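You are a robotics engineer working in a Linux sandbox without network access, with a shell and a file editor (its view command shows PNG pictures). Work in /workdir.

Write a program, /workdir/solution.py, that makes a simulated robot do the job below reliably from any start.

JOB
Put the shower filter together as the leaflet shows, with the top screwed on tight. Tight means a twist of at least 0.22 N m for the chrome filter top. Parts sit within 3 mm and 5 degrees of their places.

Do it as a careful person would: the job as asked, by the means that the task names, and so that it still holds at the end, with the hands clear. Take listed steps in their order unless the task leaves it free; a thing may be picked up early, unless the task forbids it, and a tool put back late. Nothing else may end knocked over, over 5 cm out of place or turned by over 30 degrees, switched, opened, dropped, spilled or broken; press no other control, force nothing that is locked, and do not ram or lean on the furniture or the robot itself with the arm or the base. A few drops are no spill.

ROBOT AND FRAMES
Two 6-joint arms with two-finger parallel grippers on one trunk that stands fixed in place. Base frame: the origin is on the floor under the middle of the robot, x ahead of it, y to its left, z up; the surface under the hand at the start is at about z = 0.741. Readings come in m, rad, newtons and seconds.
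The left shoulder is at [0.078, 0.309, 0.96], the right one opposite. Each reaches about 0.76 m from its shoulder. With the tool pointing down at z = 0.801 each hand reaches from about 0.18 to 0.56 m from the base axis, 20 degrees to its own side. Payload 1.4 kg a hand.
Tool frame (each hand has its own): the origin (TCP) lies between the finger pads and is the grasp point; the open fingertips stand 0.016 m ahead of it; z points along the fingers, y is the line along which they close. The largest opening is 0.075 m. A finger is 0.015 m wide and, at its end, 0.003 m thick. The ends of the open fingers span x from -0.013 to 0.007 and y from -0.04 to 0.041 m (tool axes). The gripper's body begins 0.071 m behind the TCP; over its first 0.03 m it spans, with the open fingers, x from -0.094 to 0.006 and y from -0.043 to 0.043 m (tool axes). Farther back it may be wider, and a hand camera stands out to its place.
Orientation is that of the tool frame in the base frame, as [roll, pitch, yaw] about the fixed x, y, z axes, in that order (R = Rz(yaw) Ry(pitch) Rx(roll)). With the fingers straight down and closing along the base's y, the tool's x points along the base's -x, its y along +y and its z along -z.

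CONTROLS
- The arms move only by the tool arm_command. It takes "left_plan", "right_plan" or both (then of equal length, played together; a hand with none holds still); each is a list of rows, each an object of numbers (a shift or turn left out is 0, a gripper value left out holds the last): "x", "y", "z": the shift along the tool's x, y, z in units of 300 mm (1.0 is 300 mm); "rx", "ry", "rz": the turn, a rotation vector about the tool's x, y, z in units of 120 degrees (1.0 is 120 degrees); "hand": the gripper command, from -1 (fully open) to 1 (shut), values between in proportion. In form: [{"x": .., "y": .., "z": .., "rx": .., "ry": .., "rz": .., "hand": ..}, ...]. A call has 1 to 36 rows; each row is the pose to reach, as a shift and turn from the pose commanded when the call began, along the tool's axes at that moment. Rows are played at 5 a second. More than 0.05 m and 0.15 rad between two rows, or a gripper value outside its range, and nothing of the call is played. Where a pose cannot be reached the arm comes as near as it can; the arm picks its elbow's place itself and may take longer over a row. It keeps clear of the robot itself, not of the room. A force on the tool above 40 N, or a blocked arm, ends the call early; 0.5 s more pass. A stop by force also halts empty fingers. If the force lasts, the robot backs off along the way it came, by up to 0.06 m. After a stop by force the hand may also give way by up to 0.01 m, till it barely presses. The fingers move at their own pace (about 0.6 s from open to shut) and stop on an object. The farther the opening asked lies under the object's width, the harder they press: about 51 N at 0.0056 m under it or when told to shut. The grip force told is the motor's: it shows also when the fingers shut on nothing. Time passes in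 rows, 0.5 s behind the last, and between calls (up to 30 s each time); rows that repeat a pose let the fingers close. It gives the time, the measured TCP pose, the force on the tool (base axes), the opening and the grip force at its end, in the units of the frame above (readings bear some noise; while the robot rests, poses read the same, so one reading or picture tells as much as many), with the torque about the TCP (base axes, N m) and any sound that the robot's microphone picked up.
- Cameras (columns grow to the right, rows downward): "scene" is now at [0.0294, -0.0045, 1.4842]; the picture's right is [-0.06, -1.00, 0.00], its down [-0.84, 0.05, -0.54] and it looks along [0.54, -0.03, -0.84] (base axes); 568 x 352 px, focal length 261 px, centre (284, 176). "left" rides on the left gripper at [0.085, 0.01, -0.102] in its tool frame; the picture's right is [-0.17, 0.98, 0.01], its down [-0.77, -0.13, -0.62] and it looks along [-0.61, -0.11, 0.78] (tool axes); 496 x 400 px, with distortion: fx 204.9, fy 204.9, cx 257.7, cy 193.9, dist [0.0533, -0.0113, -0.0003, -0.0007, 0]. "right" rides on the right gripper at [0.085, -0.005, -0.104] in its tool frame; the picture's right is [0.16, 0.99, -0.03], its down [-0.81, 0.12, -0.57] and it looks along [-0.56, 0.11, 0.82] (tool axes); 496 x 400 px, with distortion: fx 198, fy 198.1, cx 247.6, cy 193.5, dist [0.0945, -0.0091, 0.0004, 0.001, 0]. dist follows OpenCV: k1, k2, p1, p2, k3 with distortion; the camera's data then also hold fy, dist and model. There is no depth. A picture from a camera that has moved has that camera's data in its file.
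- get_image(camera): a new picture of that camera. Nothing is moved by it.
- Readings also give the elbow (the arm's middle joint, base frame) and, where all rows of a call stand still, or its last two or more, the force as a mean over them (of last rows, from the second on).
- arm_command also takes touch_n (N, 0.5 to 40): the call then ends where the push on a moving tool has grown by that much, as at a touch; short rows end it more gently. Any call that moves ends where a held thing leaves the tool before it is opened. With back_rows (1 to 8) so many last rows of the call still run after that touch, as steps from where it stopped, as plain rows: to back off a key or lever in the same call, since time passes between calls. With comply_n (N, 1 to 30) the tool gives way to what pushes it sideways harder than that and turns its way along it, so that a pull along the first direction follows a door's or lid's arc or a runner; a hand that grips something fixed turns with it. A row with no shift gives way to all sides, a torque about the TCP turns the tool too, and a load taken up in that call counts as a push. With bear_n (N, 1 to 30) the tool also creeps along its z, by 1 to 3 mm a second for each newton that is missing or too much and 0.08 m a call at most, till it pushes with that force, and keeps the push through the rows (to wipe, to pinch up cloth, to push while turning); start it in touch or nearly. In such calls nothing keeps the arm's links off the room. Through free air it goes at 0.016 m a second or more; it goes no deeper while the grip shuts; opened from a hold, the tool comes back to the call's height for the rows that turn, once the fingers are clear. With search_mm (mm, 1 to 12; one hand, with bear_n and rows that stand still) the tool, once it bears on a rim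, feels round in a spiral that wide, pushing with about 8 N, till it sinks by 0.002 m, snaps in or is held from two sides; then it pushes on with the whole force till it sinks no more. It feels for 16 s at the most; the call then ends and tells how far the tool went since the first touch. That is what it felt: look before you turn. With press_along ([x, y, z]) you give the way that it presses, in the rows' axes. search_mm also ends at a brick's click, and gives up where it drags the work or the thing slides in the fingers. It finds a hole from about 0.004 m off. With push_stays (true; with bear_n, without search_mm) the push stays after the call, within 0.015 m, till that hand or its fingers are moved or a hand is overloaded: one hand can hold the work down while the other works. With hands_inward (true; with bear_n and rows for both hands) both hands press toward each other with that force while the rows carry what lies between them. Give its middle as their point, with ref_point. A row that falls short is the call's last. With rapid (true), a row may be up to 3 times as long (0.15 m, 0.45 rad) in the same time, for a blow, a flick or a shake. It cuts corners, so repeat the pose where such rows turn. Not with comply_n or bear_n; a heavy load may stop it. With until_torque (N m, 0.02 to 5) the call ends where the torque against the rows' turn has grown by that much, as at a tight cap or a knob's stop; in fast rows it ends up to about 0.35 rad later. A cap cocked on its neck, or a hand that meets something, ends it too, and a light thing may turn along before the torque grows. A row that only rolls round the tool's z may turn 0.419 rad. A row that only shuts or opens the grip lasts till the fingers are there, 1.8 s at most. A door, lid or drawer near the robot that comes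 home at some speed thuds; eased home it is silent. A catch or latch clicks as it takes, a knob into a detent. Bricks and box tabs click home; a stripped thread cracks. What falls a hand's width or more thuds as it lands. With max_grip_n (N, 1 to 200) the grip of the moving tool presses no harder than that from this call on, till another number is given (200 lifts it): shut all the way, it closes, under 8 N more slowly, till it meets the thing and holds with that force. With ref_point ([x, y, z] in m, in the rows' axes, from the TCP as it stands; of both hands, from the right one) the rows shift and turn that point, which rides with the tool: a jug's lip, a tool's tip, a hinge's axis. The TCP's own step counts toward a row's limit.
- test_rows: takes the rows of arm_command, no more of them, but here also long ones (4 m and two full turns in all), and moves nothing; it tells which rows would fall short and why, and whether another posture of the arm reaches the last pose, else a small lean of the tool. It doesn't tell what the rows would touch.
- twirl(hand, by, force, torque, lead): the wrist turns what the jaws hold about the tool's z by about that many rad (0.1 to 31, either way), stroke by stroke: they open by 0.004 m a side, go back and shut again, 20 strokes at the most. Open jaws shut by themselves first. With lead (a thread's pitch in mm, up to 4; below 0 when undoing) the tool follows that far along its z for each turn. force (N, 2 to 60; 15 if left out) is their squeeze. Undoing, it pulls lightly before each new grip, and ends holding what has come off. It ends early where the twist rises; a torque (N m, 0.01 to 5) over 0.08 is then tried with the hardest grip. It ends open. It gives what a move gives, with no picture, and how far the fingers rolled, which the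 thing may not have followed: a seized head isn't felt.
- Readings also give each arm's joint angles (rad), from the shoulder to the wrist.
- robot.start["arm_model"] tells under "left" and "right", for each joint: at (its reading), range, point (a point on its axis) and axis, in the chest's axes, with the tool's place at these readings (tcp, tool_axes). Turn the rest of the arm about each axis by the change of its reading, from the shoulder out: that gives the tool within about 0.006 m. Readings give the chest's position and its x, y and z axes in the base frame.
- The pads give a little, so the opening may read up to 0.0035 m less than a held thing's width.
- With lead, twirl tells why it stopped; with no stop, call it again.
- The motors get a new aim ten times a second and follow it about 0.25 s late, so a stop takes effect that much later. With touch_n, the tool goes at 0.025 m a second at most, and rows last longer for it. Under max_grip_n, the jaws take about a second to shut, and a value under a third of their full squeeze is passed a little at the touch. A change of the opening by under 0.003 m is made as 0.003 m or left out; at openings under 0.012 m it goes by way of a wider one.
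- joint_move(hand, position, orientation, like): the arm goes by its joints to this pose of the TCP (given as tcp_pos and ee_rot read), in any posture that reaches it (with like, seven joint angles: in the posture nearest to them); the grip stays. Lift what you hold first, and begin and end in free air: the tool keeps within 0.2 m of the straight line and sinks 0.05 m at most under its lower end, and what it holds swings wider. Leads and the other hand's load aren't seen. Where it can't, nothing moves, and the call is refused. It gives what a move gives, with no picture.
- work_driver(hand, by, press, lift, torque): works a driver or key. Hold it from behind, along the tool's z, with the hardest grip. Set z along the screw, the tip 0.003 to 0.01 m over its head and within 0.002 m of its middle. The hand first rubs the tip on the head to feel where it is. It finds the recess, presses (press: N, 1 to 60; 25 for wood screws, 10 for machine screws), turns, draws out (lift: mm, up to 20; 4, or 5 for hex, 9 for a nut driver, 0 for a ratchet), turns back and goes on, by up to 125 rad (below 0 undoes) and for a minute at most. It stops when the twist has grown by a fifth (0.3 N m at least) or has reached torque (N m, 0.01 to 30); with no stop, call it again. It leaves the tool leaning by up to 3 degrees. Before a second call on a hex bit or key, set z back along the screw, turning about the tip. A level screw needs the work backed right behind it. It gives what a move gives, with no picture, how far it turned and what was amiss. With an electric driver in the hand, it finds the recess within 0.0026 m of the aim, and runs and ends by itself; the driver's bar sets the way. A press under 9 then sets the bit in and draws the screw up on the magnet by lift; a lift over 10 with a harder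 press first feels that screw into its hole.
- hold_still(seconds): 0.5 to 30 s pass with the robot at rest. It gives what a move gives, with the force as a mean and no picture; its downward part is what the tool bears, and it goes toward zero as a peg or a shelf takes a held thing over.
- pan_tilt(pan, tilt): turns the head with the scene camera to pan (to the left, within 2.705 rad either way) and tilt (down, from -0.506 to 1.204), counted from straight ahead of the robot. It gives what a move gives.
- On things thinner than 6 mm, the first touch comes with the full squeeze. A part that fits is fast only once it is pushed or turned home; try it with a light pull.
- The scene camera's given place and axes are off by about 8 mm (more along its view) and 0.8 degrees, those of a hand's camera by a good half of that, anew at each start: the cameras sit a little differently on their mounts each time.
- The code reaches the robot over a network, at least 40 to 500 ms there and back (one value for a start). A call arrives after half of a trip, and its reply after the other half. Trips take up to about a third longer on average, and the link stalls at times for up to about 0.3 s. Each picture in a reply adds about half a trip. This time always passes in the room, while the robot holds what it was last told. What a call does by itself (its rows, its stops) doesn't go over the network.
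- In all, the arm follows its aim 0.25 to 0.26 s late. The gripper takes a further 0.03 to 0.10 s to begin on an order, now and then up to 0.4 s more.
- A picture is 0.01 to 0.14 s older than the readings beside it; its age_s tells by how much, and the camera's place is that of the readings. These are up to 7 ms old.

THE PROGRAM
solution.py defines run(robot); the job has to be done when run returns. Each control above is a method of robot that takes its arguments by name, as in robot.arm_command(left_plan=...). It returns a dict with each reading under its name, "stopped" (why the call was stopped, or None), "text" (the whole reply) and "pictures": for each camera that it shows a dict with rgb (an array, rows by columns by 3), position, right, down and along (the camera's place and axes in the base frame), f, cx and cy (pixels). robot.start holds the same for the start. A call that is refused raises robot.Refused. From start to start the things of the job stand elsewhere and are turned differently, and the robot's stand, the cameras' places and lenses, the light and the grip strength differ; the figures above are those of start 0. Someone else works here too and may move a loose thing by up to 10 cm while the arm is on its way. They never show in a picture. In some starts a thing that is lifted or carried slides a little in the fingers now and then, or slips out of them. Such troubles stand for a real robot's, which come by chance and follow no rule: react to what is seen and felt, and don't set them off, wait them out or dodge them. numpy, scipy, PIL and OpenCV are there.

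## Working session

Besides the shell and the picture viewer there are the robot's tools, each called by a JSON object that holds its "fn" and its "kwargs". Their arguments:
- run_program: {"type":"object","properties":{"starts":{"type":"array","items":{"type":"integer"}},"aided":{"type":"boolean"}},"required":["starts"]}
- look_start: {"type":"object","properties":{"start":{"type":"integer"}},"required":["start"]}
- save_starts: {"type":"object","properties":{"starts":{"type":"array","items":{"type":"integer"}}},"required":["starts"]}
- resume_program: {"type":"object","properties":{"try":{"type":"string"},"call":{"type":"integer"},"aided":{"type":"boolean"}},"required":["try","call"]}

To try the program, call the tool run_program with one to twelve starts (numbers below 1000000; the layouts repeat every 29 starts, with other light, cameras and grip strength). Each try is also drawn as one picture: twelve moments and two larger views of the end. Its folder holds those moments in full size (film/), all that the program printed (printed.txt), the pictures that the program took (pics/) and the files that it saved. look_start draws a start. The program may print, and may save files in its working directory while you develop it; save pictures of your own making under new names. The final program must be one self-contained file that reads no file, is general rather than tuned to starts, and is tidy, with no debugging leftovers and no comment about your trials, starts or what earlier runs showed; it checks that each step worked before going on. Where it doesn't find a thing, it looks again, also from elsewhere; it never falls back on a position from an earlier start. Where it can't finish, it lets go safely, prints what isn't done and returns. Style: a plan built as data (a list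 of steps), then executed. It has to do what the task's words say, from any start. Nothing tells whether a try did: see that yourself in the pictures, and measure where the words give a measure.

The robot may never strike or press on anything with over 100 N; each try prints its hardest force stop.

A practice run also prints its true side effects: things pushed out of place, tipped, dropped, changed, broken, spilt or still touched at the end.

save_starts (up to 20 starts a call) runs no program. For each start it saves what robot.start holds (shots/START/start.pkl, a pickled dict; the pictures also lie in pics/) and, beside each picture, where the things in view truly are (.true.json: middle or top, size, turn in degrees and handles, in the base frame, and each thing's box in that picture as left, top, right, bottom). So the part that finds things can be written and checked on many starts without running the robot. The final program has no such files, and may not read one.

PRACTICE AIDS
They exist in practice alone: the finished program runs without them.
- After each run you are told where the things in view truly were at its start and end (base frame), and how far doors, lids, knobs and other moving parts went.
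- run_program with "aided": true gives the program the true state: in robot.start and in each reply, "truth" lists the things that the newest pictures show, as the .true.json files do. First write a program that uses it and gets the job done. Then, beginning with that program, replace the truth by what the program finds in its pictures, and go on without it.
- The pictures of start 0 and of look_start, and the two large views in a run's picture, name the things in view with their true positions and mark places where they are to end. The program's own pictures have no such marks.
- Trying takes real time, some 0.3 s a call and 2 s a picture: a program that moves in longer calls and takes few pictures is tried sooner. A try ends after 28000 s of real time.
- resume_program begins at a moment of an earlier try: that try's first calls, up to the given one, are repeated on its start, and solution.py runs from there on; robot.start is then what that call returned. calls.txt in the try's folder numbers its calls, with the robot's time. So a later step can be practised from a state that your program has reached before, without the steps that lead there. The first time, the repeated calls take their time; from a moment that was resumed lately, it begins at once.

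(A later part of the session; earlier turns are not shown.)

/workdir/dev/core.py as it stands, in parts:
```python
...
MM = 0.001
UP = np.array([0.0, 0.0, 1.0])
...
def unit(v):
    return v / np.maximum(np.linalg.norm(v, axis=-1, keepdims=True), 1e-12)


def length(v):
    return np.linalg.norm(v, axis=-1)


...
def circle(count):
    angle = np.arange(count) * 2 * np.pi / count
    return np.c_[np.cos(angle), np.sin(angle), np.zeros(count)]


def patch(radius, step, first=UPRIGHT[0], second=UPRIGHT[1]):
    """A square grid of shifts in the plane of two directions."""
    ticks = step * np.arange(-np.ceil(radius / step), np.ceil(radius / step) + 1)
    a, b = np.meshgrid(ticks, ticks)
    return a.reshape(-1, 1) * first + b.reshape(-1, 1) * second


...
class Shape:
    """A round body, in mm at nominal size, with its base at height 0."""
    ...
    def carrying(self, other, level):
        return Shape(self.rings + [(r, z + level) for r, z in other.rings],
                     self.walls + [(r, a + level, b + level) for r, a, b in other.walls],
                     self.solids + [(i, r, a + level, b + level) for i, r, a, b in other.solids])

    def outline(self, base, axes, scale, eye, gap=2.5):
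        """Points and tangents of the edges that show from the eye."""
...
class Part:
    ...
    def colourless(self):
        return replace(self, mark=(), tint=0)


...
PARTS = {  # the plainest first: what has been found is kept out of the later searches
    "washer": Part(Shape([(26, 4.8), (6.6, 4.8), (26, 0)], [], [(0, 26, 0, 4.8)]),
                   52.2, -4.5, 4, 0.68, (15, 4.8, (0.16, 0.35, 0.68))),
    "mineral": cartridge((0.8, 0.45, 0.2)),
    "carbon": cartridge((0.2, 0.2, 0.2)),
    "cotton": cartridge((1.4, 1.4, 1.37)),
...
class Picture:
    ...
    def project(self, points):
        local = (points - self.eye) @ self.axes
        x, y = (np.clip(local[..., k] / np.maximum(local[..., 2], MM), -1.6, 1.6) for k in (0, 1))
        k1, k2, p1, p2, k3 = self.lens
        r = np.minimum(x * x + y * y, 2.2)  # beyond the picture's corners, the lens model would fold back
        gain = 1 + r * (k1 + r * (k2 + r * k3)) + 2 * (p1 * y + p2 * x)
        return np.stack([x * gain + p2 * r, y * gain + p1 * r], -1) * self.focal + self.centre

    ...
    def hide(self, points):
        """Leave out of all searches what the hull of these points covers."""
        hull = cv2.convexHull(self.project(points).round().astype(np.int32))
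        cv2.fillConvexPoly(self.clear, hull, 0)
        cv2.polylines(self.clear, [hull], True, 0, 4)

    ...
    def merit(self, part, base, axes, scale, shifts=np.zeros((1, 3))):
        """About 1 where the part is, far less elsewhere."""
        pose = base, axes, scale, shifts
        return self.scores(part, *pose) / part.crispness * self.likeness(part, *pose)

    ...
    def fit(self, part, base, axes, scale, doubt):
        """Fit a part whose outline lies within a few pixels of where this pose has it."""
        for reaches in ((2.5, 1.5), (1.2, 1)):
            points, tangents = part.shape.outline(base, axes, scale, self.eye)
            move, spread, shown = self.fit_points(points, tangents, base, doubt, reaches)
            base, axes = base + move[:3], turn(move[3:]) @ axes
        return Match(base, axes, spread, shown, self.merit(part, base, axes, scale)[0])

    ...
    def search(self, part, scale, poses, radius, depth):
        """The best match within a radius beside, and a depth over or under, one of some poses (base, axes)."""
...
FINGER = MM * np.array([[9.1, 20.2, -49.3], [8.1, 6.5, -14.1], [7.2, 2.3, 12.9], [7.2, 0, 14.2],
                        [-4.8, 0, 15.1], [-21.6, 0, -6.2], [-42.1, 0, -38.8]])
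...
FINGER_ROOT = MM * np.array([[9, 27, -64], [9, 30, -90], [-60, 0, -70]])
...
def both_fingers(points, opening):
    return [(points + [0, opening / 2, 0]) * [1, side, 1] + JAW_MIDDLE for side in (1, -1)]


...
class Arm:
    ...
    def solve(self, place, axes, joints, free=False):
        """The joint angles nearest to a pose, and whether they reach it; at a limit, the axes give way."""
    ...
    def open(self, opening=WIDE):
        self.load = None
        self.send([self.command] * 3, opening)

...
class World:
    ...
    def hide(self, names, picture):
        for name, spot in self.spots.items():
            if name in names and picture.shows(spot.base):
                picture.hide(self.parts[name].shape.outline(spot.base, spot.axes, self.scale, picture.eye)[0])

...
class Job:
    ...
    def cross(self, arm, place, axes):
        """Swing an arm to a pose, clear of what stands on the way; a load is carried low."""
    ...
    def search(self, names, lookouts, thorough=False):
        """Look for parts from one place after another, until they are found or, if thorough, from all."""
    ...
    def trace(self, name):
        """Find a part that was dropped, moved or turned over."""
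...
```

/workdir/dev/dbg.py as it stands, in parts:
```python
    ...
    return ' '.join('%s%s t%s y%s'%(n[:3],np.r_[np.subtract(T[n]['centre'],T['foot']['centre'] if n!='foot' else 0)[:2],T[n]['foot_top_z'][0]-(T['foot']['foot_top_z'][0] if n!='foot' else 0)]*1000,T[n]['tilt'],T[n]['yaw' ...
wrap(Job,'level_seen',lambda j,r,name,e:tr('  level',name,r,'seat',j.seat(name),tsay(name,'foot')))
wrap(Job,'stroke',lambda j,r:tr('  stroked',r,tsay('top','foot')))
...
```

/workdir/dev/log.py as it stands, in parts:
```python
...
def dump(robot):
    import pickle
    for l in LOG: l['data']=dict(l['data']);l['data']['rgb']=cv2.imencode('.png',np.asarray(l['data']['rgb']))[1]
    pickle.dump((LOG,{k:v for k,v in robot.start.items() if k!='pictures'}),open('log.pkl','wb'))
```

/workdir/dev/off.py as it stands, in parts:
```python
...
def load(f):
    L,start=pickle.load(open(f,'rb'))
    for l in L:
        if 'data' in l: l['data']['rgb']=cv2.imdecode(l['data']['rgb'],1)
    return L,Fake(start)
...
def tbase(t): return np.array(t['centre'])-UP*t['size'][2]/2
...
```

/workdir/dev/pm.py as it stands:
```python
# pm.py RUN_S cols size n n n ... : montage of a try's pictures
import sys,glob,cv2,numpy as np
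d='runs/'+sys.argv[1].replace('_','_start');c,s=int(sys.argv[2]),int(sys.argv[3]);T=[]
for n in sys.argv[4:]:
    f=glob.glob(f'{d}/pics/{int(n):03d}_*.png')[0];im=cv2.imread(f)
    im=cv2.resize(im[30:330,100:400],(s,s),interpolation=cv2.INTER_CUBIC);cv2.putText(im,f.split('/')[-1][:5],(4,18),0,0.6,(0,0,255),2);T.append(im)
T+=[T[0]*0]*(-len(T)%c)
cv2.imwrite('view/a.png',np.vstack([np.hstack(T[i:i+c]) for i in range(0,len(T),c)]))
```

```bash
cd /workdir && sed -i "s/wrap(Job,'level_seen',lambda j,r,name,e:/wrap(Job,'level_seen',lambda j,r,name,e,**k:/" dev/dbg.py && cp dev/final_v3.py solution.py && sed -n '/put on the shell/,$p' runs/065_start3029/trace.txt | cut -c1-190; echo; sed -n '/put in the washer/,$p' runs/065_start3024/trace.txt | cut -c1-190
```

```text
244 STEP put on the shell clock 408 real 494
246 lift shell
248 look r top49 she85 s1.033
250 reach [-0.8 0.9 1.1] [1.9 2.6 -2.4]
251 look r she97 s1.033
253 reach [-4.7 -0.5 -6.4] [-2.1 2.3 -7.9]
256 reach [0.6 -0.1 1.8] [-2.6 1.5 -5.4]
257 look r she97 s1.032
260 shut 54.3 20.5
261 rise [-0.4 -1.2 19.3]
262 look r she100 she100 s1.032 L[7.1 0.6 31.5] op54.3 t0.8/T0
264 align
266 gap she71 she71 sta146 sta136 see [-2.5 -0.7 130.] L[7. 0.5 31.6] op54.3 t0.6/T1 est [-1.5 -1.9 130.1] true [-3. -2. 128.] ft0
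269 gap sta130 sta121 see [-1.9 1.9 99.6] L[7. 0.5 31.6] op54.3 t0.4/T0 est [-0.4 0. 98.2] true [-2. 0. 97.] ft0
272 gap sta125 sta120 see [0.2 0. 98.3] L[7. 0.5 31.6] op54.3 t0.5/T1 est [1.7 -1.1 97.1] true [0. -1. 96.] ft0
275 gap sta105 sta116 see [1.1 0.1 82.1] L[7. 0.5 31.6] op54.3 t0.4/T1 est [1.6 -0.4 81.7] true [0. -1. 80.] ft0
275 threaded True
275 lower
276 reach [0.2 -0.1 -0.5] [0.5 -0.6 -5.9]
277 reach [-0.6 -0.1 -0.1] [-0.1 -0.6 -6.]
278 reach [-0.7 -0.5 0.5] [-0.7 -1. -5.6]
279 reach [-0. 0.2 0.7] [-0.7 -0.9 -5.]
280 reach [1.1 -0.6 -0.8] [0.3 -1.4 -5.6]
282 inspect foot
285 look r sta105 s1.034
285 level shell 23.3 seat 24.8 she[0. -1. 25.] t0 y1.0 foo[321. -3. 740.] t0 y22.0
285 STEP put on the top clock 473 real 583
287 lift top
289 look r top109 s1.034
291 reach [-2.5 -0.3 0.1] [0.9 0.5 -2.]
292 look r top106 s1.034
294 reach [-4.4 -0.9 -4.] [-2.8 -0.2 -5.4]
295 reach [-0.1 0.1 0.4] [-2.9 -0.2 -5.1]
296 look r top93 s1.034
299 shut 61.4 22.2
300 rise [-1.9 -0.3 18.4]
301 look r top83 top119 s1.034 L[2.3 0.4 22.8] op61.4 t0.7/T1
303 align
305 gap top107 top107 sta104 sta90 see [-4.9 -6.7 123.9] L[2.1 0.3 22.9] op61.4 t1.7/T2 est [-4.1 -7.6 123.6] true [-5. -9. 124.5] ft0
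308 gap top107 top108 sta104 sta80 see [-3.9 -0.3 112.9] L[2.2 0.2 22.9] op61.4 t0.3/T1 est [-2.1 -1.7 111.7] true [-4. -2. 112.5] ft0
311 gap top106 top106 sta106 sta89 see [0.2 -0.4 112.3] L[2.3 0.2 22.8] op61.4 t0.4/T1 est [1.9 -1.6 111.1] true [0. -2. 112.5] ft0
314 gap top104 top104 sta86 sta89 see [0.7 -0.5 103.6] L[2.2 0.2 22.8] op61.4 t0.4/T1 est [1.7 -0.8 102.8] true [0. -2. 104.5] ft0
314 threaded True
314 lower
315 reach [-2. -2.1 -7.8] [-0.1 -1.7 -10.]
317 inspect foot
320 look r sta59 s1.035
320 level top 99.5 seat 92.0 top[0. -10. 85.] t27 y-14.0 foo[321. -3. 740.] t0 y22.0
320 SETBACK the top isn't in its place top[0. -10. 85.] t27 y-14.0
320 recover
322 inspect foot
324 look r sta65 s1.035
324 END was[0. 0. 20.] t0 y-19.0 min[0. 0. 48.] t0 y-10.0 car[0. 0. 25.] t0 y1.0 cot[0. 0. 70.] t0 y-155.0 foo[321. -3. 740.] t0 y22.0 top[0. -10. 85.] t27 y-14.0 she[0. 1. 25.] t0 y1.0 scal

57 STEP put in the washer clock 134 real 148
59 lift washer
61 look r was105 min33 car21 cot0 cot47 top107 she59 s1.019
63 reach [-2.2 -0.8 0.5] [1.4 1.5 -1.7]
64 look r was101 s1.019
66 reach [-2.5 -0.9 -2.] [-0.7 0.7 -3.4]
68 reach [-0.3 0.1 0.8] [-3.5 0.1 -4.6]
69 look r was96 s1.019
72 shut 51.7 4.1
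74 rise [0.9 -0.5 21.2]
75 look r was90 was89 s1.019 L[0.1 0.6 11.2] op51.7 q0.972 t1.0/T0
76 > stopped in row 10 (right hand): the held thing left the tool; the commanded pose is now the measured one
76 SETBACK the washer slipped out of the fingers was[128. -225. 33.] t0 y77.0
76 recover
78 inspect foot
80 look r sta96 s1.019
80 END was[105. -147. 0.] t16 y81.0 min[195. 192. 7.] t0 y-127.0 car[282. 208. 7.] t0 y146.0 cot[221. 91. 7.] t0 y-48.0 foo[336. 4. 733.] t0 y-119.0 top[106. -315. 7.] t0 y-72.0 she[231. -26
```

```bash
cd /workdir && head -5 runs/063_start3024/calls.txt; ls runs/063_start3024/pics | grep png | tr '\n' ' ' | sed 's/.png//g; s/_right/r/g; s/_left/l/g; s/_scene/S/g'; ls runs/063_start3024 runs/063_start3024/film
```

```text
1 1.0 s joint_move
2 2.4 s arm_command
3 2.6 s get_image
4 3.9 s joint_move
5 5.2 s arm_command
000l 000r 000S 003l 007r 009S 012l 015l 018l 021l 025r 028r 030r 033r 036S 039r 043r 048r 054r 057r 066r 069S 071r 075r 082r 086r 089r 093r 094l 096r 097l 099r 100l 103r 104l 106r 107l 109r 110l 118r 120S 122l 125l 129l 135l 138l 139r 142l 143r 145l 146r 148l 149r 151l 152r 155l 156r 168l 170S 172l 175l 180l 185l 189l 190r 192l 193r 195l 196r 198l 199r 202l 203r 205l 206r 208l 209r 220l 222S 224l 226l 230l 236l 239l 240r 242l 243r 246l 247r 249l 250r 252l 253r 255l 256r 258l 259r 261l 262r 265l 266r 268l 269r 271l 272r 280l 283S 285r 288r 292r 297r 301r 302l 304r 305l 307r 308l 310r 311l 322r 324S 326r 329r 333r 338r 342r 343l 345r 346l 348r 349l 351r 352l 358r 363r 365r 367r 369r 372S 374r 376r 378r 380r 383r 385r 387r 390r 397r 400r 407r 410r 417r 420r 428r 431r 437r 440r 444r 449r 453r 454l 456r 457l 459r 460l 462r 463l 465r 466l 468r 469l 475r 478r 481r 499r 502r 521r 524r 543r 546r 566r 569r 587r 591r 609r 612r 625r 627S 630r 633r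 641r 644l 647l 663r 671r 673r runs/063_start3024:
calls.txt
film
film.png
pics
printed.txt
solution.py

runs/063_start3024/film:
00_0s.png
01_64s.png
02_95s.png
03_152s.png
04_211s.png
05_329s.png
06_444s.png
07_620s.png
08_690s.png
09_854s.png
10_998s.png
11_1154s.png
```

```bash
cd /workdir && cat > dev/toplog.py <<'E'
import glob,re,sys
for f in sorted(glob.glob('runs/*/trace.txt')):
    if int(f[5:8])<int(sys.argv[1]): continue
    L=open(f).read().split('\n');on=False
    for i,l in enumerate(L):
        if 'STEP' in l: on=sys.argv[2] in l
        if on and 'threaded' in l:
            g=[x for x in L[:i] if ' gap ' in x][-2:]
            s=lambda x:' '.join(re.findall(r'(?:see|true) \[[^\]]*\]',x))
            r=[x for x in L[i:i+12] if 'reach' in x][:1];lv=[x for x in L[i:i+16] if ' level ' in x][:1]
            print(f[5:18].replace('_start','_').rstrip('/trace'),s(g[0]),'|',s(g[1]),'|',r and re.findall(r'\[[^\]]*\]',r[0])[0],'|',lv and re.sub(r' y.*','',lv[0].split('level')[1]))
E
python3 dev/toplog.py 40 "the top"
```

```text
044_19 see [0.3 0.8 105.2] true [0. 0. 106.] | see [0.4 0. 90.1] true [0. 0. 91.] | [-0. -0.4 -0.3] |  top 90.5 seat 92.0 top[0. 0. 87.] t0
044_20 see [-0.5 0.5 107.5] true [-2. 0. 108.5] | see [0.7 -0.4 93.2] true [-1. 0. 94.5] | [-0. -0.3 -0.9] |  top 92.0 seat 92.0 top[0. 0. 91.] t0
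044_21 see [-0.1 -0.3 118.3] true [0. 1. 118.5] | see [0.1 0. 103.9] true [0. 1. 105.5] | [-0.6 -0.2 1.3] |  top 90.5 seat 92.0 top[0. 0. 99.] t0
044_25 see [-0.3 -0.2 107.6] true [-1. 0. 108.5] | see [-0.1 -1.5 91.9] true [-1. 0. 93.5] | [-0.3 -1. -2.2] |  top 92.0 seat 92.0 top[0. 0. 91.] t0
044_26 see [0.3 -0.8 114.] true [0. -1. 114.5] | see [0.3 -1.5 98.] true [1. -1. 98.5] | [0. -0.5 -0.4] |  top 91.0 seat 92.0 top[0. 0. 95.] t0
044_27 see [0.1 0.1 102.6] true [0. 0. 102.] | see [-0.4 -0.7 89.6] true [0. 0. 89.] | [0.5 -0.5 -0.9] |  top 91.0 seat 92.0 top[0. 0. 87.] t0
045_0 see [0.2 -0.9 107.1] true [-1. -2. 107.] | see [0.6 1.3 89.6] true [0. -1. 90.] | [0.2 0.2 -0.4] |  top 91.0 seat 92.0 top[0. 0. 88.] t0
045_1 see [-0.5 0.2 111.5] true [-1. -1. 111.5] | see [0. -0.2 99.4] true [0. 0. 101.5] | [0.5 -0.6 -1.3] |  top 92.0 seat 92.0 top[0. 0. 96.] t0
045_18 see [-0.4 0.2 109.9] true [-1. -2. 110.] | see [0.1 0.6 97.4] true [0. -1. 99.] | [0.3 0.1 -1.9] |  top 92.5 seat 92.0 top[0. 0. 95.] t0
045_28 see [0.7 0.3 106.5] true [0. -1. 106.] | see [0.9 0.1 91.1] true [-1. -1. 92.] | [0.4 0.5 -0.8] |  top 92.0 seat 92.0 top[0. 0. 90.] t0
046_2 see [-0.2 -0.7 103.2] true [-1. -1. 104.5] | see [1.3 0.6 89.1] true [0. 0. 90.5] | [0. -0.4 0.5] |  top 91.5 seat 92.0 top[0. 0. 86.] t0
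046_3 see [-0.9 -0.5 108.3] true [-2. -2. 108.] | see [0.2 0.1 98.8] true [0. -1. 99.] | [-0.6 -0. -0.1] |  top 92.0 seat 92.0 top[0. 0. 92.] t0
046_4 see [0.3 0.1 105.] true [0. -1. 105.] | see [0.8 0.6 90.7] true [0. 0. 91.] | [0.2 -0.6 0.1] |  top 91.0 seat 92.0 top[0. 0. 89.] t0
046_5 see [0.4 -0.2 114.5] true [1. -1. 114.5] | see [1.1 0.6 98.8] true [1. -1. 101.5] | [0.6 0. 0.2] |  top 91.0 seat 92.0 top[0. 0. 97.] t0
046_6 see [-0.3 -0.6 105.9] true [0. -2. 105.5] | see [-0.2 0.2 90.9] true [0. 0. 92.5] | [-0.3 -0.4 -1.3] |  top 91.5 seat 92.0 top[0. 0. 91.] t0
046_7 see [0.2 0.1 116.5] true [-1. -1. 117.] | see [1.1 0. 100.7] true [0. 0. 102.] | [-0.1 -0.2 1.1] |  top 91.5 seat 92.0 top[0. 0. 98.] t0
046_8 see [-0.7 -0.8 109.3] true [-1. -1. 111.] | see [-0.4 0.1 98.9] true [-1. -1. 100.] | [-0.3 -0.3 -0.1] |  top 91.0 seat 92.0 top[0. 0. 94.] t0
046_9 see [0.6 -0.1 104.7] true [1. 0. 104.] | see [0.4 1.2 88.5] true [0. 0. 89.] | [0.1 -0.2 1.2] |  top 90.5 seat 92.0 top[0. 0. 87.] t0
047_10 see [-0.5 0.6 101.5] true [-1. 0. 102.5] | see [0.6 0.7 88.3] true [-1. -1. 89.5] | [-0.5 -0.4 -0.5] |  top 92.0 seat 92.0 top[0. 0. 87.] t0
047_11 see [0.6 -0.4 111.2] true [-2. -1. 112.] | see [1.3 0.4 97.5] true [0. -1. 99.] | [0.7 -0.8 0.6] |  top 92.0 seat 92.0 top[0. 0. 94.] t0
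047_12 see [-0.9 0.6 103.3] true [-2. -1. 104.] | see [0.7 1.2 92.5] true [0. -1. 93.] | [-0.4 -0.4 0.3] |  top 91.5 seat 92.0 top[0. 0. 89.] t0
047_13 see [-0.2 0.2 112.2] true [-1. -1. 112.5] | see [0.6 0.2 101.5] true [0. -1. 102.5] | [-0.4 -0. -0.9] |  top 90.5 seat 92.0 top[0. 0. 95.] t0
047_14 see [0.4 0.2 110.8] true [0. -2. 110.] | see [0.6 0.4 93.2] true [0. -1. 94.] | [0.2 -0.1 1.3] |  top 91.0 seat 92.0 top[0. 0. 92.] t0
047_15 see [-0.5 -0.1 107.5] true [-1. 0. 107.5] | see [0.9 1.5 92.8] true [0. 0. 93.5] | [0.3 0.3 -1.9] |  top 92.5 seat 92.0 top[0. 0. 92.] t0
047_16 see [-0.6 0.4 108.5] true [-2. -2. 108.5] | see [-0.4 0.3 95.3] true [-1. -1. 95.5] | [-0. -0.5 -0.4] |  top 92.0 seat 92.0 top[0. 0. 92.] t0
047_17 see [0.6 0.2 105.4] true [0. -1. 106.] | see [0.6 -0.2 90.4] true [0. -1. 92.] | [0.6 0.2 1.] |  top 90.0 seat 92.0 top[0. 0. 89.] t0
055_1018 see [-0.1 -0.5 108.7] true [-1. -2. 109.] | see [0.3 -0. 96.7] true [0. -1. 97.] | [-0.5 0.2 0.9] |  top 90.5 seat 92.0 top[0. 0. 92.] t0
055_1027 see [-0.3 0.9 105.6] true [-1. -1. 106.] | see [-0. -0.3 91.2] true [0. -1. 93.] | [-0.2 -0.3 -0.2] |  top 91.5 seat 92.0 top[0. 0. 89.] t0
055_1041 see [-0.3 0.5 112.7] true [0. 1. 113.5] | see [0.3 1.4 100.5] true [1. 1. 102.5] | [1.3 0.7 0.] |  top 92.0 seat 92.0 top[0. 0. 95.] t0
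055_1043 see [-0.6 -0.5 106.] true [0. -1. 106.] | see [0.5 0.5 90.1] true [0. 0. 93.] | [0.2 -0.4 -1.] |  top 92.0 seat 92.0 top[0. 0. 90.] t0
061_2030 see [0.6 0.3 104.5] true [-1. -1. 104.] | see [0.5 0.4 91.3] true [-1. -1. 92.] | [0.3 -0.6 -0.5] |  top 91.5 seat 92.0 top[0. 0. 88.] t0
061_2037 see [-0.1 0.5 115.1] true [0. -1. 116.] | see [0.7 1.1 102.] true [0. -1. 103.] | [-0.2 0. -0.6] |  top 92.5 seat 92.0 top[0. 0. 98.] t0
061_2045 see [0.1 -0. 108.] true [0. 0. 108.5] | see [1.2 1.4 92.4] true [0. 0. 93.5] | [0.1 -0.1 -1.5] |  top 92.5 seat 92.0 top[0. 0. 92.] t0
061_2058 see [0. 0.6 107.2] true [-1. 0. 107.] | see [0.6 2.1 90.3] true [0. 1. 91.] | [0.5 -0. -0.8] |  top None seat 92.0 top[0. 0. 90.] t0
062_3001 see [0.6 -0.2 110.] true [-1. -1. 110.] | see [1.3 0.2 96.8] true [0. 0. 98.] | [-0. -0.2 0.6] |  top 91.0 seat 92.0 top[0. 0. 92.] t0
062_3002 see [-0.1 -0.1 107.4] true [-1. -2. 107.5] | see [1.3 1. 97.1] true [0. -1. 97.5] | [-0.3 -1.7 -0.7] |  top 92.5 seat 92.0 top[0. 0. 92.] t0
062_3004 see [-0.1 0.2 106.7] true [-1. 0. 109.] | see [0.2 -0.7 92.1] true [0. 0. 96.] | [-0.3 0.1 1.7] |  top 90.5 seat 92.0 top[0. 0. 89.] t0
062_3006 see [-0.6 -0.3 102.1] true [-2. -2. 102.] | see [1.5 1.2 93.] true [0. 0. 93.] | [-0.1 0.2 1.7] |  top 90.5 seat 92.0 top[0. 0. 87.] t0
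062_3008 see [-0.2 -0.3 118.6] true [0. -2. 119.5] | see [1.2 0.7 107.7] true [2. -1. 108.5] | [0.7 0.2 0.6] |  top 91.5 seat 92.0 top[0. 0. 99.] t0
062_3009 see [0.3 0.1 108.4] true [0. -1. 108.5] | see [0.6 1.2 94.7] true [0. 0. 95.5] | [0.3 -1.1 -1.] |  top 92.0 seat 92.0 top[0. 0. 92.] t0
062_3011 see [-0.7 -0.3 112.9] true [-1. -1. 112.5] | see [-0.3 -0.5 96.8] true [0. -1. 97.5] | [-0.1 -0.5 -1.] |  top 90.5 seat 92.0 top[0. 0. 94.] t0
062_3012 see [0.8 0.1 107.1] true [0. 0. 107.5] | see [0.9 0.4 92.4] true [0. 0. 93.5] | [-0.2 -0.1 -1.] |  top 92.0 seat 92.0 top[0. 0. 91.] t0
065_3029 see [0.2 -0.4 112.3] true [0. -2. 112.5] | see [0.7 -0.5 103.6] true [0. -2. 104.5] | [-2. -2.1 -7.8] |  top 99.5 seat 92.0 top[0. -10. 85.] t27
```

```bash
cd /workdir && python3 dev/pm.py 063_3024 4 300 348 349 351 352 358 363 390 397 400 428 440 449
```

```text
(no output)
```

View /workdir/view/a.png

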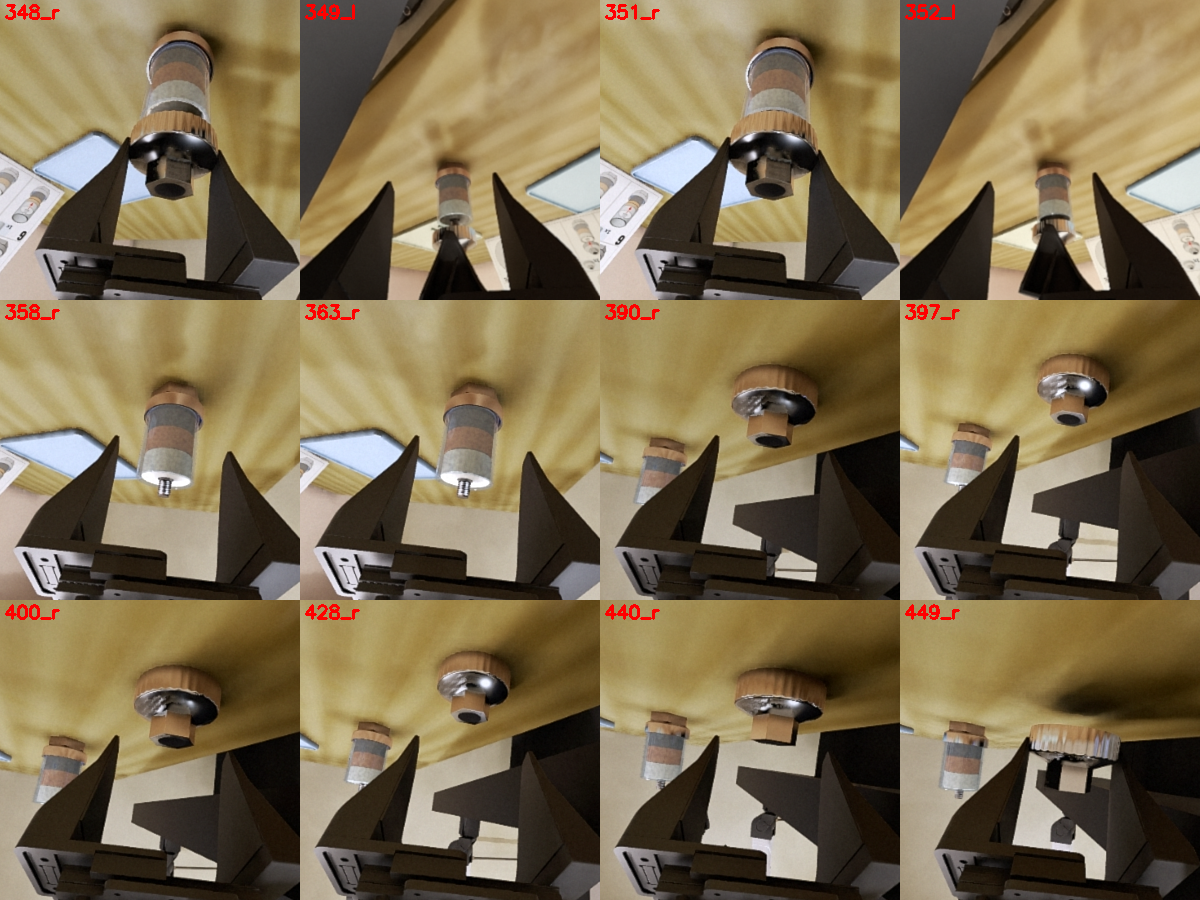

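```bash
cd /workdir && cat > dev/bias.py <<'E'
import glob,re,sys,numpy as np,collections
np.set_printoptions(precision=2,suppress=True)
D=collections.defaultdict(lambda:collections.defaultdict(list))
for f in sorted(glob.glob('runs/*/trace.txt')):
    if int(f[5:8])<int(sys.argv[1]): continue
    name=hand=None
    for l in open(f):
        m=re.search(r' lift (\w+)',l)
        if m: name=m[1]
        m=re.search(r' look (\w) .* L\[',l)
        if m: hand=m[1]
        m=re.search(r' gap .*see \[(.*?)\].*true \[(.*?)\]',l)
        if m and name and hand:
            a,b=(np.array(x.split(),float) for x in m.groups());s=1 if hand=='r' else -1
            e=a-b;D[name,hand][f].append([e[0]*.62+s*e[1]*.78,e[0]*.78-s*e[1]*.62,e[2]])
for k,v in sorted(D.items()):
    M=np.array([np.median(x,0) for x in v.values()]);print(k,len(M),'mean',M.mean(0),'sd between runs',M.std(0),'max',abs(M).max(0))
E
python3 dev/bias.py 44; python3 - <<'E'
import glob,cv2,numpy as np
T=[]
for n in (343,346,349,352):
    im=cv2.imread(glob.glob(f'/workdir/runs/063_start3024/pics/{n}_*.png')[0])[170:310,200:300][::-1,::-1]
    T.append(cv2.resize(im,None,fx=3.5,fy=3.5,interpolation=cv2.INTER_CUBIC))
cv2.imwrite('/workdir/view/a.png',np.hstack(T))
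E
```

```text
('carbon', 'l') 43 mean [-0.26  0.18  0.17] sd between runs [0.43 0.51 0.52] max [1.26 1.29 1.6 ]
('cotton', 'l') 43 mean [-0.32  0.17 -0.02] sd between runs [0.47 0.47 0.53] max [1.2  1.06 1.3 ]
('mineral', 'l') 45 mean [-0.21  0.2   0.14] sd between runs [0.34 0.5  0.6 ] max [0.98 1.14 1.6 ]
('shell', 'l') 2 mean [0.73 0.57 0.72] sd between runs [0.92 0.51 0.07] max [1.65 1.08 0.8 ]
('shell', 'r') 40 mean [ 0.38 -0.13  1.96] sd between runs [0.67 0.44 1.19] max [2.56 1.3  6.8 ]
('top', 'r') 43 mean [ 0.93 -0.13 -0.29] sd between runs [0.73 0.55 0.59] max [2.35 1.47 2.3 ]
('washer', 'r') 45 mean [0.16 0.2  1.07] sd between runs [0.71 0.4  0.89] max [2.76 1.12 4.  ]
```

View /workdir/view/a.png

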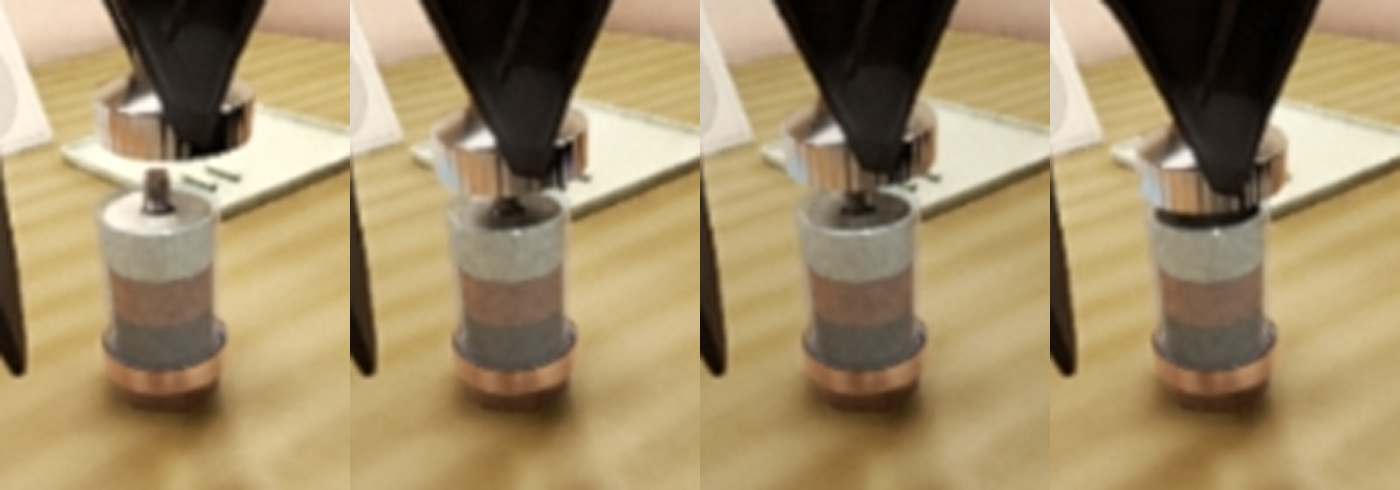

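```bash
cd /workdir && ls dev; cat dev/off.py; cat dev/state.py; grep -l aside dev/*.py; ls runs/*/log.pkl | wc -l; du -sh runs; df -h . | tail -1
```

```text
asides.pkl
ba.py
ba2.py
ba3.py
base.py
bias.py
build.sh
cand.pkl
col
colan.py
colan2.py
colstat.py
core.py
core_t.py
dbg.py
dims.py
e1.py
e2.py
e3.py
final_v1.py
final_v2.py
final_v3.py
fing.py
fing2.py
fing3.py
free_006_start1.pkl
free_006_start6.pkl
lay.py
layplot.py
leaf.py
levels.pkl
log.py
look.py
mkaside.py
mklev.py
mkshell.py
model6.py
mont.py
off.py
p1.py
p2.py
p2lib.py
p3.py
p4.py
p5.py
p6.py
p7.py
p8.py
pm.py
rep.sh
replay.py
resume.py
rs.sh
rsurvey.py
rz.py
s1.py
sab.py
sab2.py
sab3.py
shellev.pkl
shells.pkl
show.py
showone.py
sizes.py
state.py
sub.py
survey.py
t.py
t41.py
taside.py
taside2.py
taside3.py
taside_t.py
tchg.py
tcrop.py
tdet.py
tdet2.py
tfall.py
tfp.py
tfp2.py
tg.py
tgap.py
tid.py
tik.py
tlag.py
tleaf.py
tlevel.py
tlevel2.py
tlevel3.py
tlevel3.txt
tload.py
tm.py
tmer.py
tneigh.py
tneigh.txt
toplog.py
tp.py
ts1.py
ts2.py
ts3.py
ts4.py
tsh.py
tshell.py
tshellev.py
tshellev2.py
tshells.py
tside.py
tslide.py
tst.py
tsup.py
tt.py
tw.py
vis0.py
# offline replay helpers
import pickle,time,sys,glob
np.set_printoptions(precision=3, suppress=True, linewidth=190)
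class Fake:
    def __init__(s,start): s.start=start
    def get_image(s,camera): return {'pictures':{camera:s.data}}
def load(f):
    L,start=pickle.load(open(f,'rb'))
    for l in L:
        if 'data' in l: l['data']['rgb']=cv2.imdecode(l['data']['rgb'],1)
    return L,Fake(start)
def shot(arm,l):
    arm.take(l['read']);arm.robot.data=l['data'];return arm.photograph()
def truth(L):
    T={}
    for l in L[::-1]: T.update(l.get('T',{}))
    return T
def tbase(t): return np.array(t['centre'])-UP*t['size'][2]/2
def draw(pic,items,z=2):
    im=cv2.resize(np.uint8(pic.image*(0.6+0.4*pic.clear[...,None]))[...,::-1],None,fx=z,fy=z,interpolation=cv2.INTER_CUBIC)
    for shape,base,axes,s,col in items:
        for p in pic.project(shape.outline(base,axes,s,pic.eye)[0]): cv2.circle(im,tuple(int(v) for v in ((p+0.5)*z-0.5).round()),0 if z<3 else 1,col,-1)
    return im[::-1,::-1].copy()
def state(run,n,rb):
    root,ids=pickle.loads(pickle.load(open(f'runs/{run}/states.pkl','rb'))[n]);made={}
    def build(o):
        if isinstance(o,tuple) and len(o)==2 and isinstance(o[0],str) and o[0]=='@':
            if o[1] not in made:
                c,d=ids[o[1]];made[o[1]]=x=object.__new__(globals()[c]);vars(x).update(build(d))
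            return made[o[1]]
        if isinstance(o,dict): return {k:build(v) for k,v in o.items()}
        if isinstance(o,(list,tuple)): return type(o)(build(v) for v in o)
        return o
    j=build(root);j.robot=j.left.robot=j.right.robot=rb;return j
dev/core.py
dev/core_t.py
dev/final_v1.py
dev/final_v2.py
dev/final_v3.py
dev/mkaside.py
dev/replay.py
dev/taside.py
dev/taside2.py
dev/taside3.py
dev/taside_t.py
114
9.5G	runs
/dev/vda        252G   13G   69G  16% /
```

```bash
cd /workdir && cat dev/mkaside.py; cat dev/taside3.py; cat dev/tgap.py; cat dev/sub.py
```

```text
exec(open('dev/core.py').read());exec(open('dev/off.py').read());out=[]
for d in sorted(sum((glob.glob('runs/'+r+'*') for r in ('044','045','046','047','055')),[])):
    L,rb=load(d+'/log.pkl');c={}
    for k,l in zip(L,L[1:]):
        F=l.get('fits',[]);K=k.get('fits',[])
        if len(F)>1 and K and k['cam']!=l['cam'] and l['n']==k['n']+1 and K[0]['name']==F[-1]['name'] in('washer',)+CARTRIDGES:
            n=K[0]['name'];ft=[f for f in F if f['name'] in('foot','stack')]
            if ft and {n,'foot'}<=l['seen']|k['seen']: c.setdefault(n,[]).append((l['data'],ft[0],F[-1],l['T'][n],l['T']['foot'],K[0]['axes']))
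    for n in c: out.append((d[5:],n,c[n][:2]+c[n][-2:]))
pickle.dump(out,open('dev/asides.pkl','wb'))
exec(open('dev/core.py').read());exec(open('dev/off.py').read());rng=np.random.default_rng(0);np.set_printoptions(precision=2,suppress=True,linewidth=200);E={}
def est(w,p,base,axes,dr,k,blue):
    across=unit(np.cross(UP,base-p.eye))
    shifts,disc=patch(12*MM,0.4*MM,across,UP),patch(26,2.5)
    disc=disc[length(disc)<26+dr]@axes.T
    away=np.cross(across,UP)
    if k=='step': disc=disc+np.outer(np.where(disc@away>0,4.8,0),UP)
    else: disc=disc+np.outer(2.4+k*disc@away,UP)
    points=base+w.size(disc)
    return base+shifts[sample(blue,p.project(points+shifts[:,None])).sum(1).argmax()]
for tag,n,C in pickle.load(open('dev/asides.pkl','rb')):
    if n!='washer': continue
    for data,ft,old,t,tf,ax in C:
        if tf['tilt']: continue
        p=Picture(data);p.eye,p.axes,p.white=ft['eye'],ft['cam'],ft['white'];rel=np.subtract(t['centre'],tbase(tf))-UP*PARTS[n].shape.height/2*MM;b=ft['base']+rel*[1,1,0]+rel[2]*ft['axes'][:,2]
        ac=unit(np.cross(UP,b-p.eye));J=np.array([p.project(b+MM*e)-p.project(b) for e in(ac,UP)]).T;err=lambda x:np.linalg.solve(J,p.project(x)-p.project(b))
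        b0=b+rng.uniform(-3,3,3)*MM;w=World(());w.scale=ft['scale'];blue=p.blueness()
        for dr in (0,1,2):
            for k in (0,0.1,0.15,0.2,0.25,'step'):
                E.setdefault((dr,k),[]).append(err(est(w,p,b0,ax,dr,k,blue)))
for n,e in E.items(): e=np.array(e);print(n,len(e),'mean',e.mean(0),'sd',e.std(0),'min',e.min(0),'max',e.max(0))
# tgap.py RUN... : per run and part: errors of the seen and modelled gap, number of gaps
import re,sys,glob,numpy as np,collections
np.set_printoptions(precision=1,suppress=True)
for a in sys.argv[1:]:
  for f in sorted(glob.glob(f'runs/{a}_*/trace.txt')):
    D=collections.defaultdict(list)
    for l in open(f):
        m=re.search(r'gap (\D+).*see \[(.*?)\].*est \[(.*?)\] true \[(.*?)\] ft0',l)
        if m:
            see,est,true=(np.array(m.group(k).split(),float) for k in (2,3,4));D[m.group(1)].append(np.r_[see-true,est-true])
    print(f[5:-10],' | '.join('%s%d %s e%s'%(k[:2],len(v),np.median(v,0)[:3],np.median(v,0)[3:]) for k,v in D.items()).replace('[ ','[').replace('  ',' ').replace('. ',' ').replace(' ]',']'))
def sub(f,*pairs):
    import glob
    f=glob.glob(f'/workdir/src/{f}_*.py')[0] if len(f)==1 else f
    s=open(f).read()
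    for a,b in zip(pairs[::2],pairs[1::2]):
        assert s.count(a)>=1,a
        s=s.replace(a,b)
    open(f,'w').write(s)
def setdef(f,name,new):
    import glob,re
    f=glob.glob(f'/workdir/src/{f}_*.py')[0];s=open(f).read()
    m=re.search(r'^    def '+name+r'\(.*?(?=^    def |^    # |^\S|\Z)',s,re.S|re.M);old=m.group(0)
    tail=old[len(old.rstrip('\n')):]
    open(f,'w').write(s[:m.start()]+(new.strip('\n')+tail if new else '')+s[m.end():])
```

```bash
cd /workdir && export OMP_NUM_THREADS=1 && cat > dev/mktop.py <<'E'
exec(open('dev/core.py').read());exec(open('dev/off.py').read());out=[]
for d in sorted(sum((glob.glob('runs/'+r+'*') for r in ('044','045','046','047','055','061','062','065')),[])):
    try: L,rb=load(d+'/log.pkl')
    except Exception: continue
    c=[]
    for k,l in zip(L,L[1:]):
        F=l.get('fits',[]);K=k.get('fits',[])
        if len(F)>1 and K and k['cam']!=l['cam'] and l['n']==k['n']+1 and K[0]['name']==F[-1]['name']=='top':
            ft=[f for f in F if f['name'] in('foot','stack')]
            if ft and {'top','foot'}<=l['seen']|k['seen']: c.append((l['data'],ft[0],F[-1],l['T']['top'],l['T']['foot'],K[0],l['read'],l['n']))
    if c: out.append((d[5:],c[:2]+c[2:][-2:],rb.start))
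pickle.dump(out,open('dev/tops.pkl','wb'));print(len(out))
E
python3 dev/mktop.py; cat > dev/ttop.py <<'E'
exec(open('dev/core.py').read());exec(open('dev/off.py').read());np.set_printoptions(precision=1,suppress=True,linewidth=200);T=[]
for tag,C,start in pickle.load(open('dev/tops.pkl','rb')):
    e=[]
    for data,ft,old,t,tf,K,read,n in C:
        p=Picture(data);p.eye,p.axes,p.white=ft['eye'],ft['cam'],ft['white']
        rel=np.subtract(t['centre'],tbase(tf))-K['axes'][:,2]*19.5*MM*ft['scale'];b=ft['base']+rel*[1,1,0]+rel[2]*ft['axes'][:,2]
        ac=unit(np.cross(UP,b-p.eye));J=np.array([p.project(b+MM*e)-p.project(b) for e in(ac,UP)]).T;err=lambda x:np.linalg.solve(J,p.project(x)-p.project(b))
        e.append([err(old['base'])[0],np.degrees((old['axes'][:,2]-K['axes'][:,2])@ac),np.degrees(K['axes'][:,2]@ac),t['tilt'],(length(old['base']-p.eye)/length(b-p.eye)-1)*100,np.degrees(ft['axes'][:,2]@ac)])
    print(tag,np.mean(e,0))
    if abs(np.mean(e,0)[0])>1.2:
        z=8;im=cv2.resize(np.uint8(data['rgb'])[...,::-1],None,fx=z,fy=z,interpolation=cv2.INTER_CUBIC)
        for f,col in ((ft,(0,255,0)),(old,(0,0,255))):
            for q in f['px']: cv2.circle(im,tuple(int(v) for v in ((q+0.5)*z-0.5).round()),1,col,-1)
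        u,v=(p.project(b-0.025*UP)*z).astype(int);T.append(im[v-300:v+300,u-200:u+200][::-1,::-1])
cv2.imwrite('view/a.png',np.hstack(T[-4:]))
E
python3 dev/ttop.py
```

```text
0Traceback (most recent call last):
  File "/workdir/dev/ttop.py", line 15, in <module>
    cv2.imwrite('view/a.png',np.hstack(T[-4:]))
                             ~~~~~~~~~^^^^^^^^
    return _nx.concatenate(arrs, 1, dtype=dtype, casting=casting)
           ~~~~~~~~~~~~~~~^^^^^^^^^^^^^^^^^^^^^^^^^^^^^^^^^^^^^^^
ValueError: need at least one array to concatenate
```

View /workdir/view/a.png

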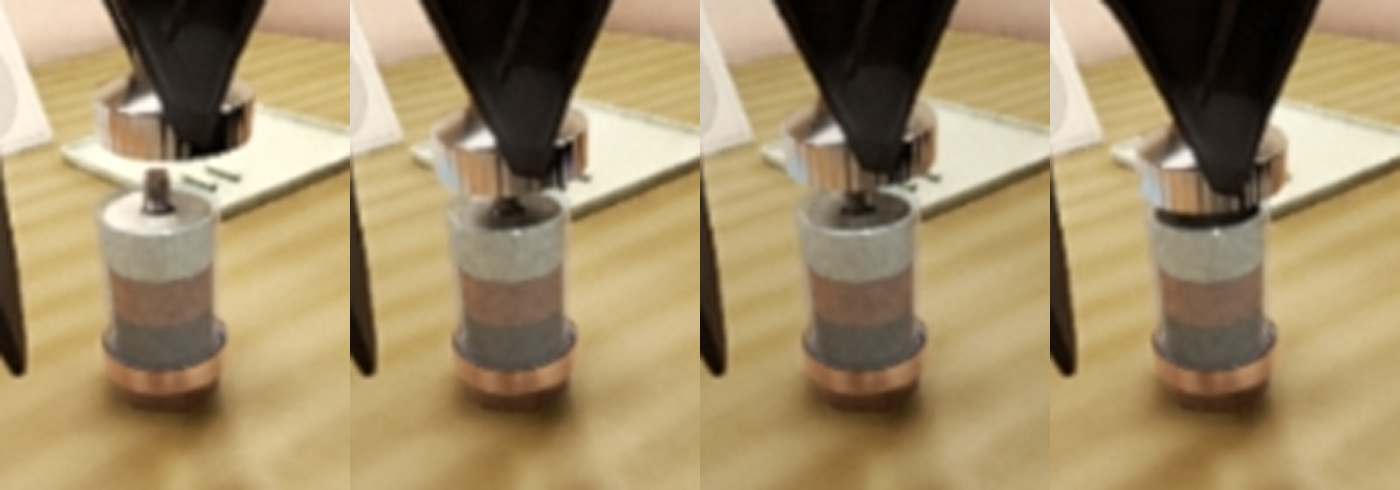

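```bash
cd /workdir && export OMP_NUM_THREADS=1 && cat > dev/mktop.py <<'E'
exec(open('dev/core.py').read());exec(open('dev/off.py').read());out=[]
for d in sorted(sum((glob.glob('runs/'+r+'*') for r in ('044','045','046','047','055','061','062','065')),[])):
    try: L,rb=load(d+'/log.pkl')
    except Exception: continue
    c=[]
    for k,l in zip(L,L[1:]):
        F=l.get('fits',[]);K=k.get('fits',[])
        if F and K and k['cam']!=l['cam'] and l['n']==k['n']+1 and K[0]['name']=='top' and 'load' in k:
            ft=[f for f in F if f['name'] in('foot','stack')]
            if ft and {'top','foot'}<=l['seen']|k['seen']: c.append((l['data'],ft[0],k['load'],l['T']['top'],l['T']['foot'],K[0],l['read'],l['n']))
    if c: out.append((d[5:],c[:2]+c[2:][-2:]))
pickle.dump(out,open('dev/tops.pkl','wb'));print(len(out))
E
python3 dev/mktop.py; cat > dev/ttop.py <<'E'
exec(open('dev/core.py').read());exec(open('dev/off.py').read());np.set_printoptions(precision=2,suppress=True,linewidth=200);T=[];E={}
part=PARTS['top'].colourless()
def stack():
    sh=PARTS['foot'].shape
    for n,at in (('washer',20),('mineral',24.8),('cotton',46.1),('carbon',67.4),('shell',24.8)): sh=sh.carrying(PARTS[n].shape,at)
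    return replace(PARTS['foot'],shape=sh,crispness=0.4)
ST=stack()
for tag,C in pickle.load(open('dev/tops.pkl','rb')):
    e={}
    for data,ft,ld,t,tf,K,read,n in C:
        if tf['tilt']: continue
        p=Picture(data);p.eye,p.axes,p.white=ft['eye'],ft['cam'],ft['white'];s=ft['scale']
        tool=K['axes']@ld[2].T;place=K['base']-tool@ld[1];free=p.clear.copy()
        for piece in (FINGER[1:], np.vstack([FINGER[[0, 1, -1]], FINGER_ROOT])):
            for finger in both_fingers(piece, read['right_opening']): p.hide(place+finger@tool.T)
        rel=np.subtract(t['centre'],tbase(tf))-K['axes'][:,2]*19.5*MM*s;b=ft['base']+rel*[1,1,0]+rel[2]*ft['axes'][:,2]
        ac=unit(np.cross(UP,b-p.eye));J=np.array([p.project(b+MM*e)-p.project(b) for e in(ac,UP)]).T;err=lambda x:np.linalg.solve(J,p.project(x)-p.project(b))
        base,axes=K['base'],K['axes'];shifts=patch(6*MM,0.5*MM,ac,UP);R={'model':base}
        for mask,clear in (('m',p.clear),('f',free)):
          p.clear=clear
          for dr in (0,0.5,1):
            sh=part.shape;q=replace(part,shape=Shape([(r+dr*(r>29),z) for r,z in sh.rings],[(r+dr,a,c) for r,a,c in sh.walls],sh.solids))
            x=R[mask,dr,'shift']=base+shifts[(p.merit(q,base,axes,s,shifts)-35*length(shifts)).argmax()]
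            R[mask,dr,'fit']=p.fit(q,x,axes,s,np.diag(np.repeat([0.002,0.005],3))).base
        for k,x in R.items(): e.setdefault(k,[]).append(err(x))
    for k in e: E.setdefault(k,[]).append(np.mean(e[k],0))
    if E['m',0,'shift'][-1][0]>1.2:
        z=8;im=cv2.resize(np.uint8(data['rgb'])[...,::-1],None,fx=z,fy=z,interpolation=cv2.INTER_CUBIC)
        for px,col in ((ft['px'],(0,255,0)),(p.project(part.shape.outline(R['m',0,'shift'],axes,s,p.eye)[0]),(0,0,255))):
            for q in px: cv2.circle(im,tuple(int(v) for v in ((q+0.5)*z-0.5).round()),1,col,-1)
        u,v=(p.project(b-0.025*UP)*z).astype(int);T.append(im[v-300:v+300,u-200:u+200][::-1,::-1])
for n,e in E.items(): e=np.array(e);print(n,len(e),'mean',e.mean(0),'sd',e.std(0),'min',e.min(0),'max',e.max(0))
cv2.imwrite('view/a.png',np.hstack(T[-4:]))
E
python3 dev/ttop.py
```

```text
25
model 25 mean [ 0.07 -0.19] sd [1.04 1.17] min [-1.85 -2.67] max [2.32 1.71]
('m', 0, 'shift') 25 mean [ 0.06 -1.06] sd [0.59 0.79] min [-1.21 -3.3 ] max [1.18 0.51]
('m', 0, 'fit') 25 mean [-0.02 -0.84] sd [0.47 0.8 ] min [-1.01 -3.4 ] max [0.76 0.56]
('m', 0.5, 'shift') 25 mean [ 0.03 -0.87] sd [0.61 0.81] min [-1.21 -2.93] max [1.31 0.76]
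('m', 0.5, 'fit') 25 mean [-0.02 -0.63] sd [0.41 0.81] min [-0.86 -2.99] max [0.6  0.97]
('m', 1, 'shift') 25 mean [ 0.01 -0.7 ] sd [0.61 0.78] min [-1.22 -2.68] max [1.32 0.76]
('m', 1, 'fit') 25 mean [ 0.01 -0.44] sd [0.47 0.8 ] min [-0.87 -2.65] max [1.13 1.21]
('f', 0, 'shift') 25 mean [ 0.1  -0.95] sd [0.63 0.89] min [-1.21 -3.3 ] max [1.18 0.76]
('f', 0, 'fit') 25 mean [-0.02 -0.94] sd [0.46 0.87] min [-0.93 -3.41] max [0.79 0.61]
('f', 0.5, 'shift') 25 mean [ 0.12 -0.8 ] sd [0.6  0.81] min [-1.22 -2.93] max [1.31 0.89]
('f', 0.5, 'fit') 25 mean [-0.  -0.7] sd [0.41 0.8 ] min [-0.84 -3.03] max [0.66 0.96]
('f', 1, 'shift') 25 mean [ 0.04 -0.61] sd [0.6  0.75] min [-1.22 -1.94] max [1.44 1.14]
('f', 1, 'fit') 25 mean [ 0.07 -0.48] sd [0.48 0.71] min [-0.89 -1.86] max [1.2  1.19]Traceback (most recent call last):
  File "/workdir/dev/ttop.py", line 33, in <module>
    cv2.imwrite('view/a.png',np.hstack(T[-4:]))
                             ~~~~~~~~~^^^^^^^^
    return _nx.concatenate(arrs, 1, dtype=dtype, casting=casting)
           ~~~~~~~~~~~~~~~^^^^^^^^^^^^^^^^^^^^^^^^^^^^^^^^^^^^^^^
ValueError: need at least one array to concatenate
```

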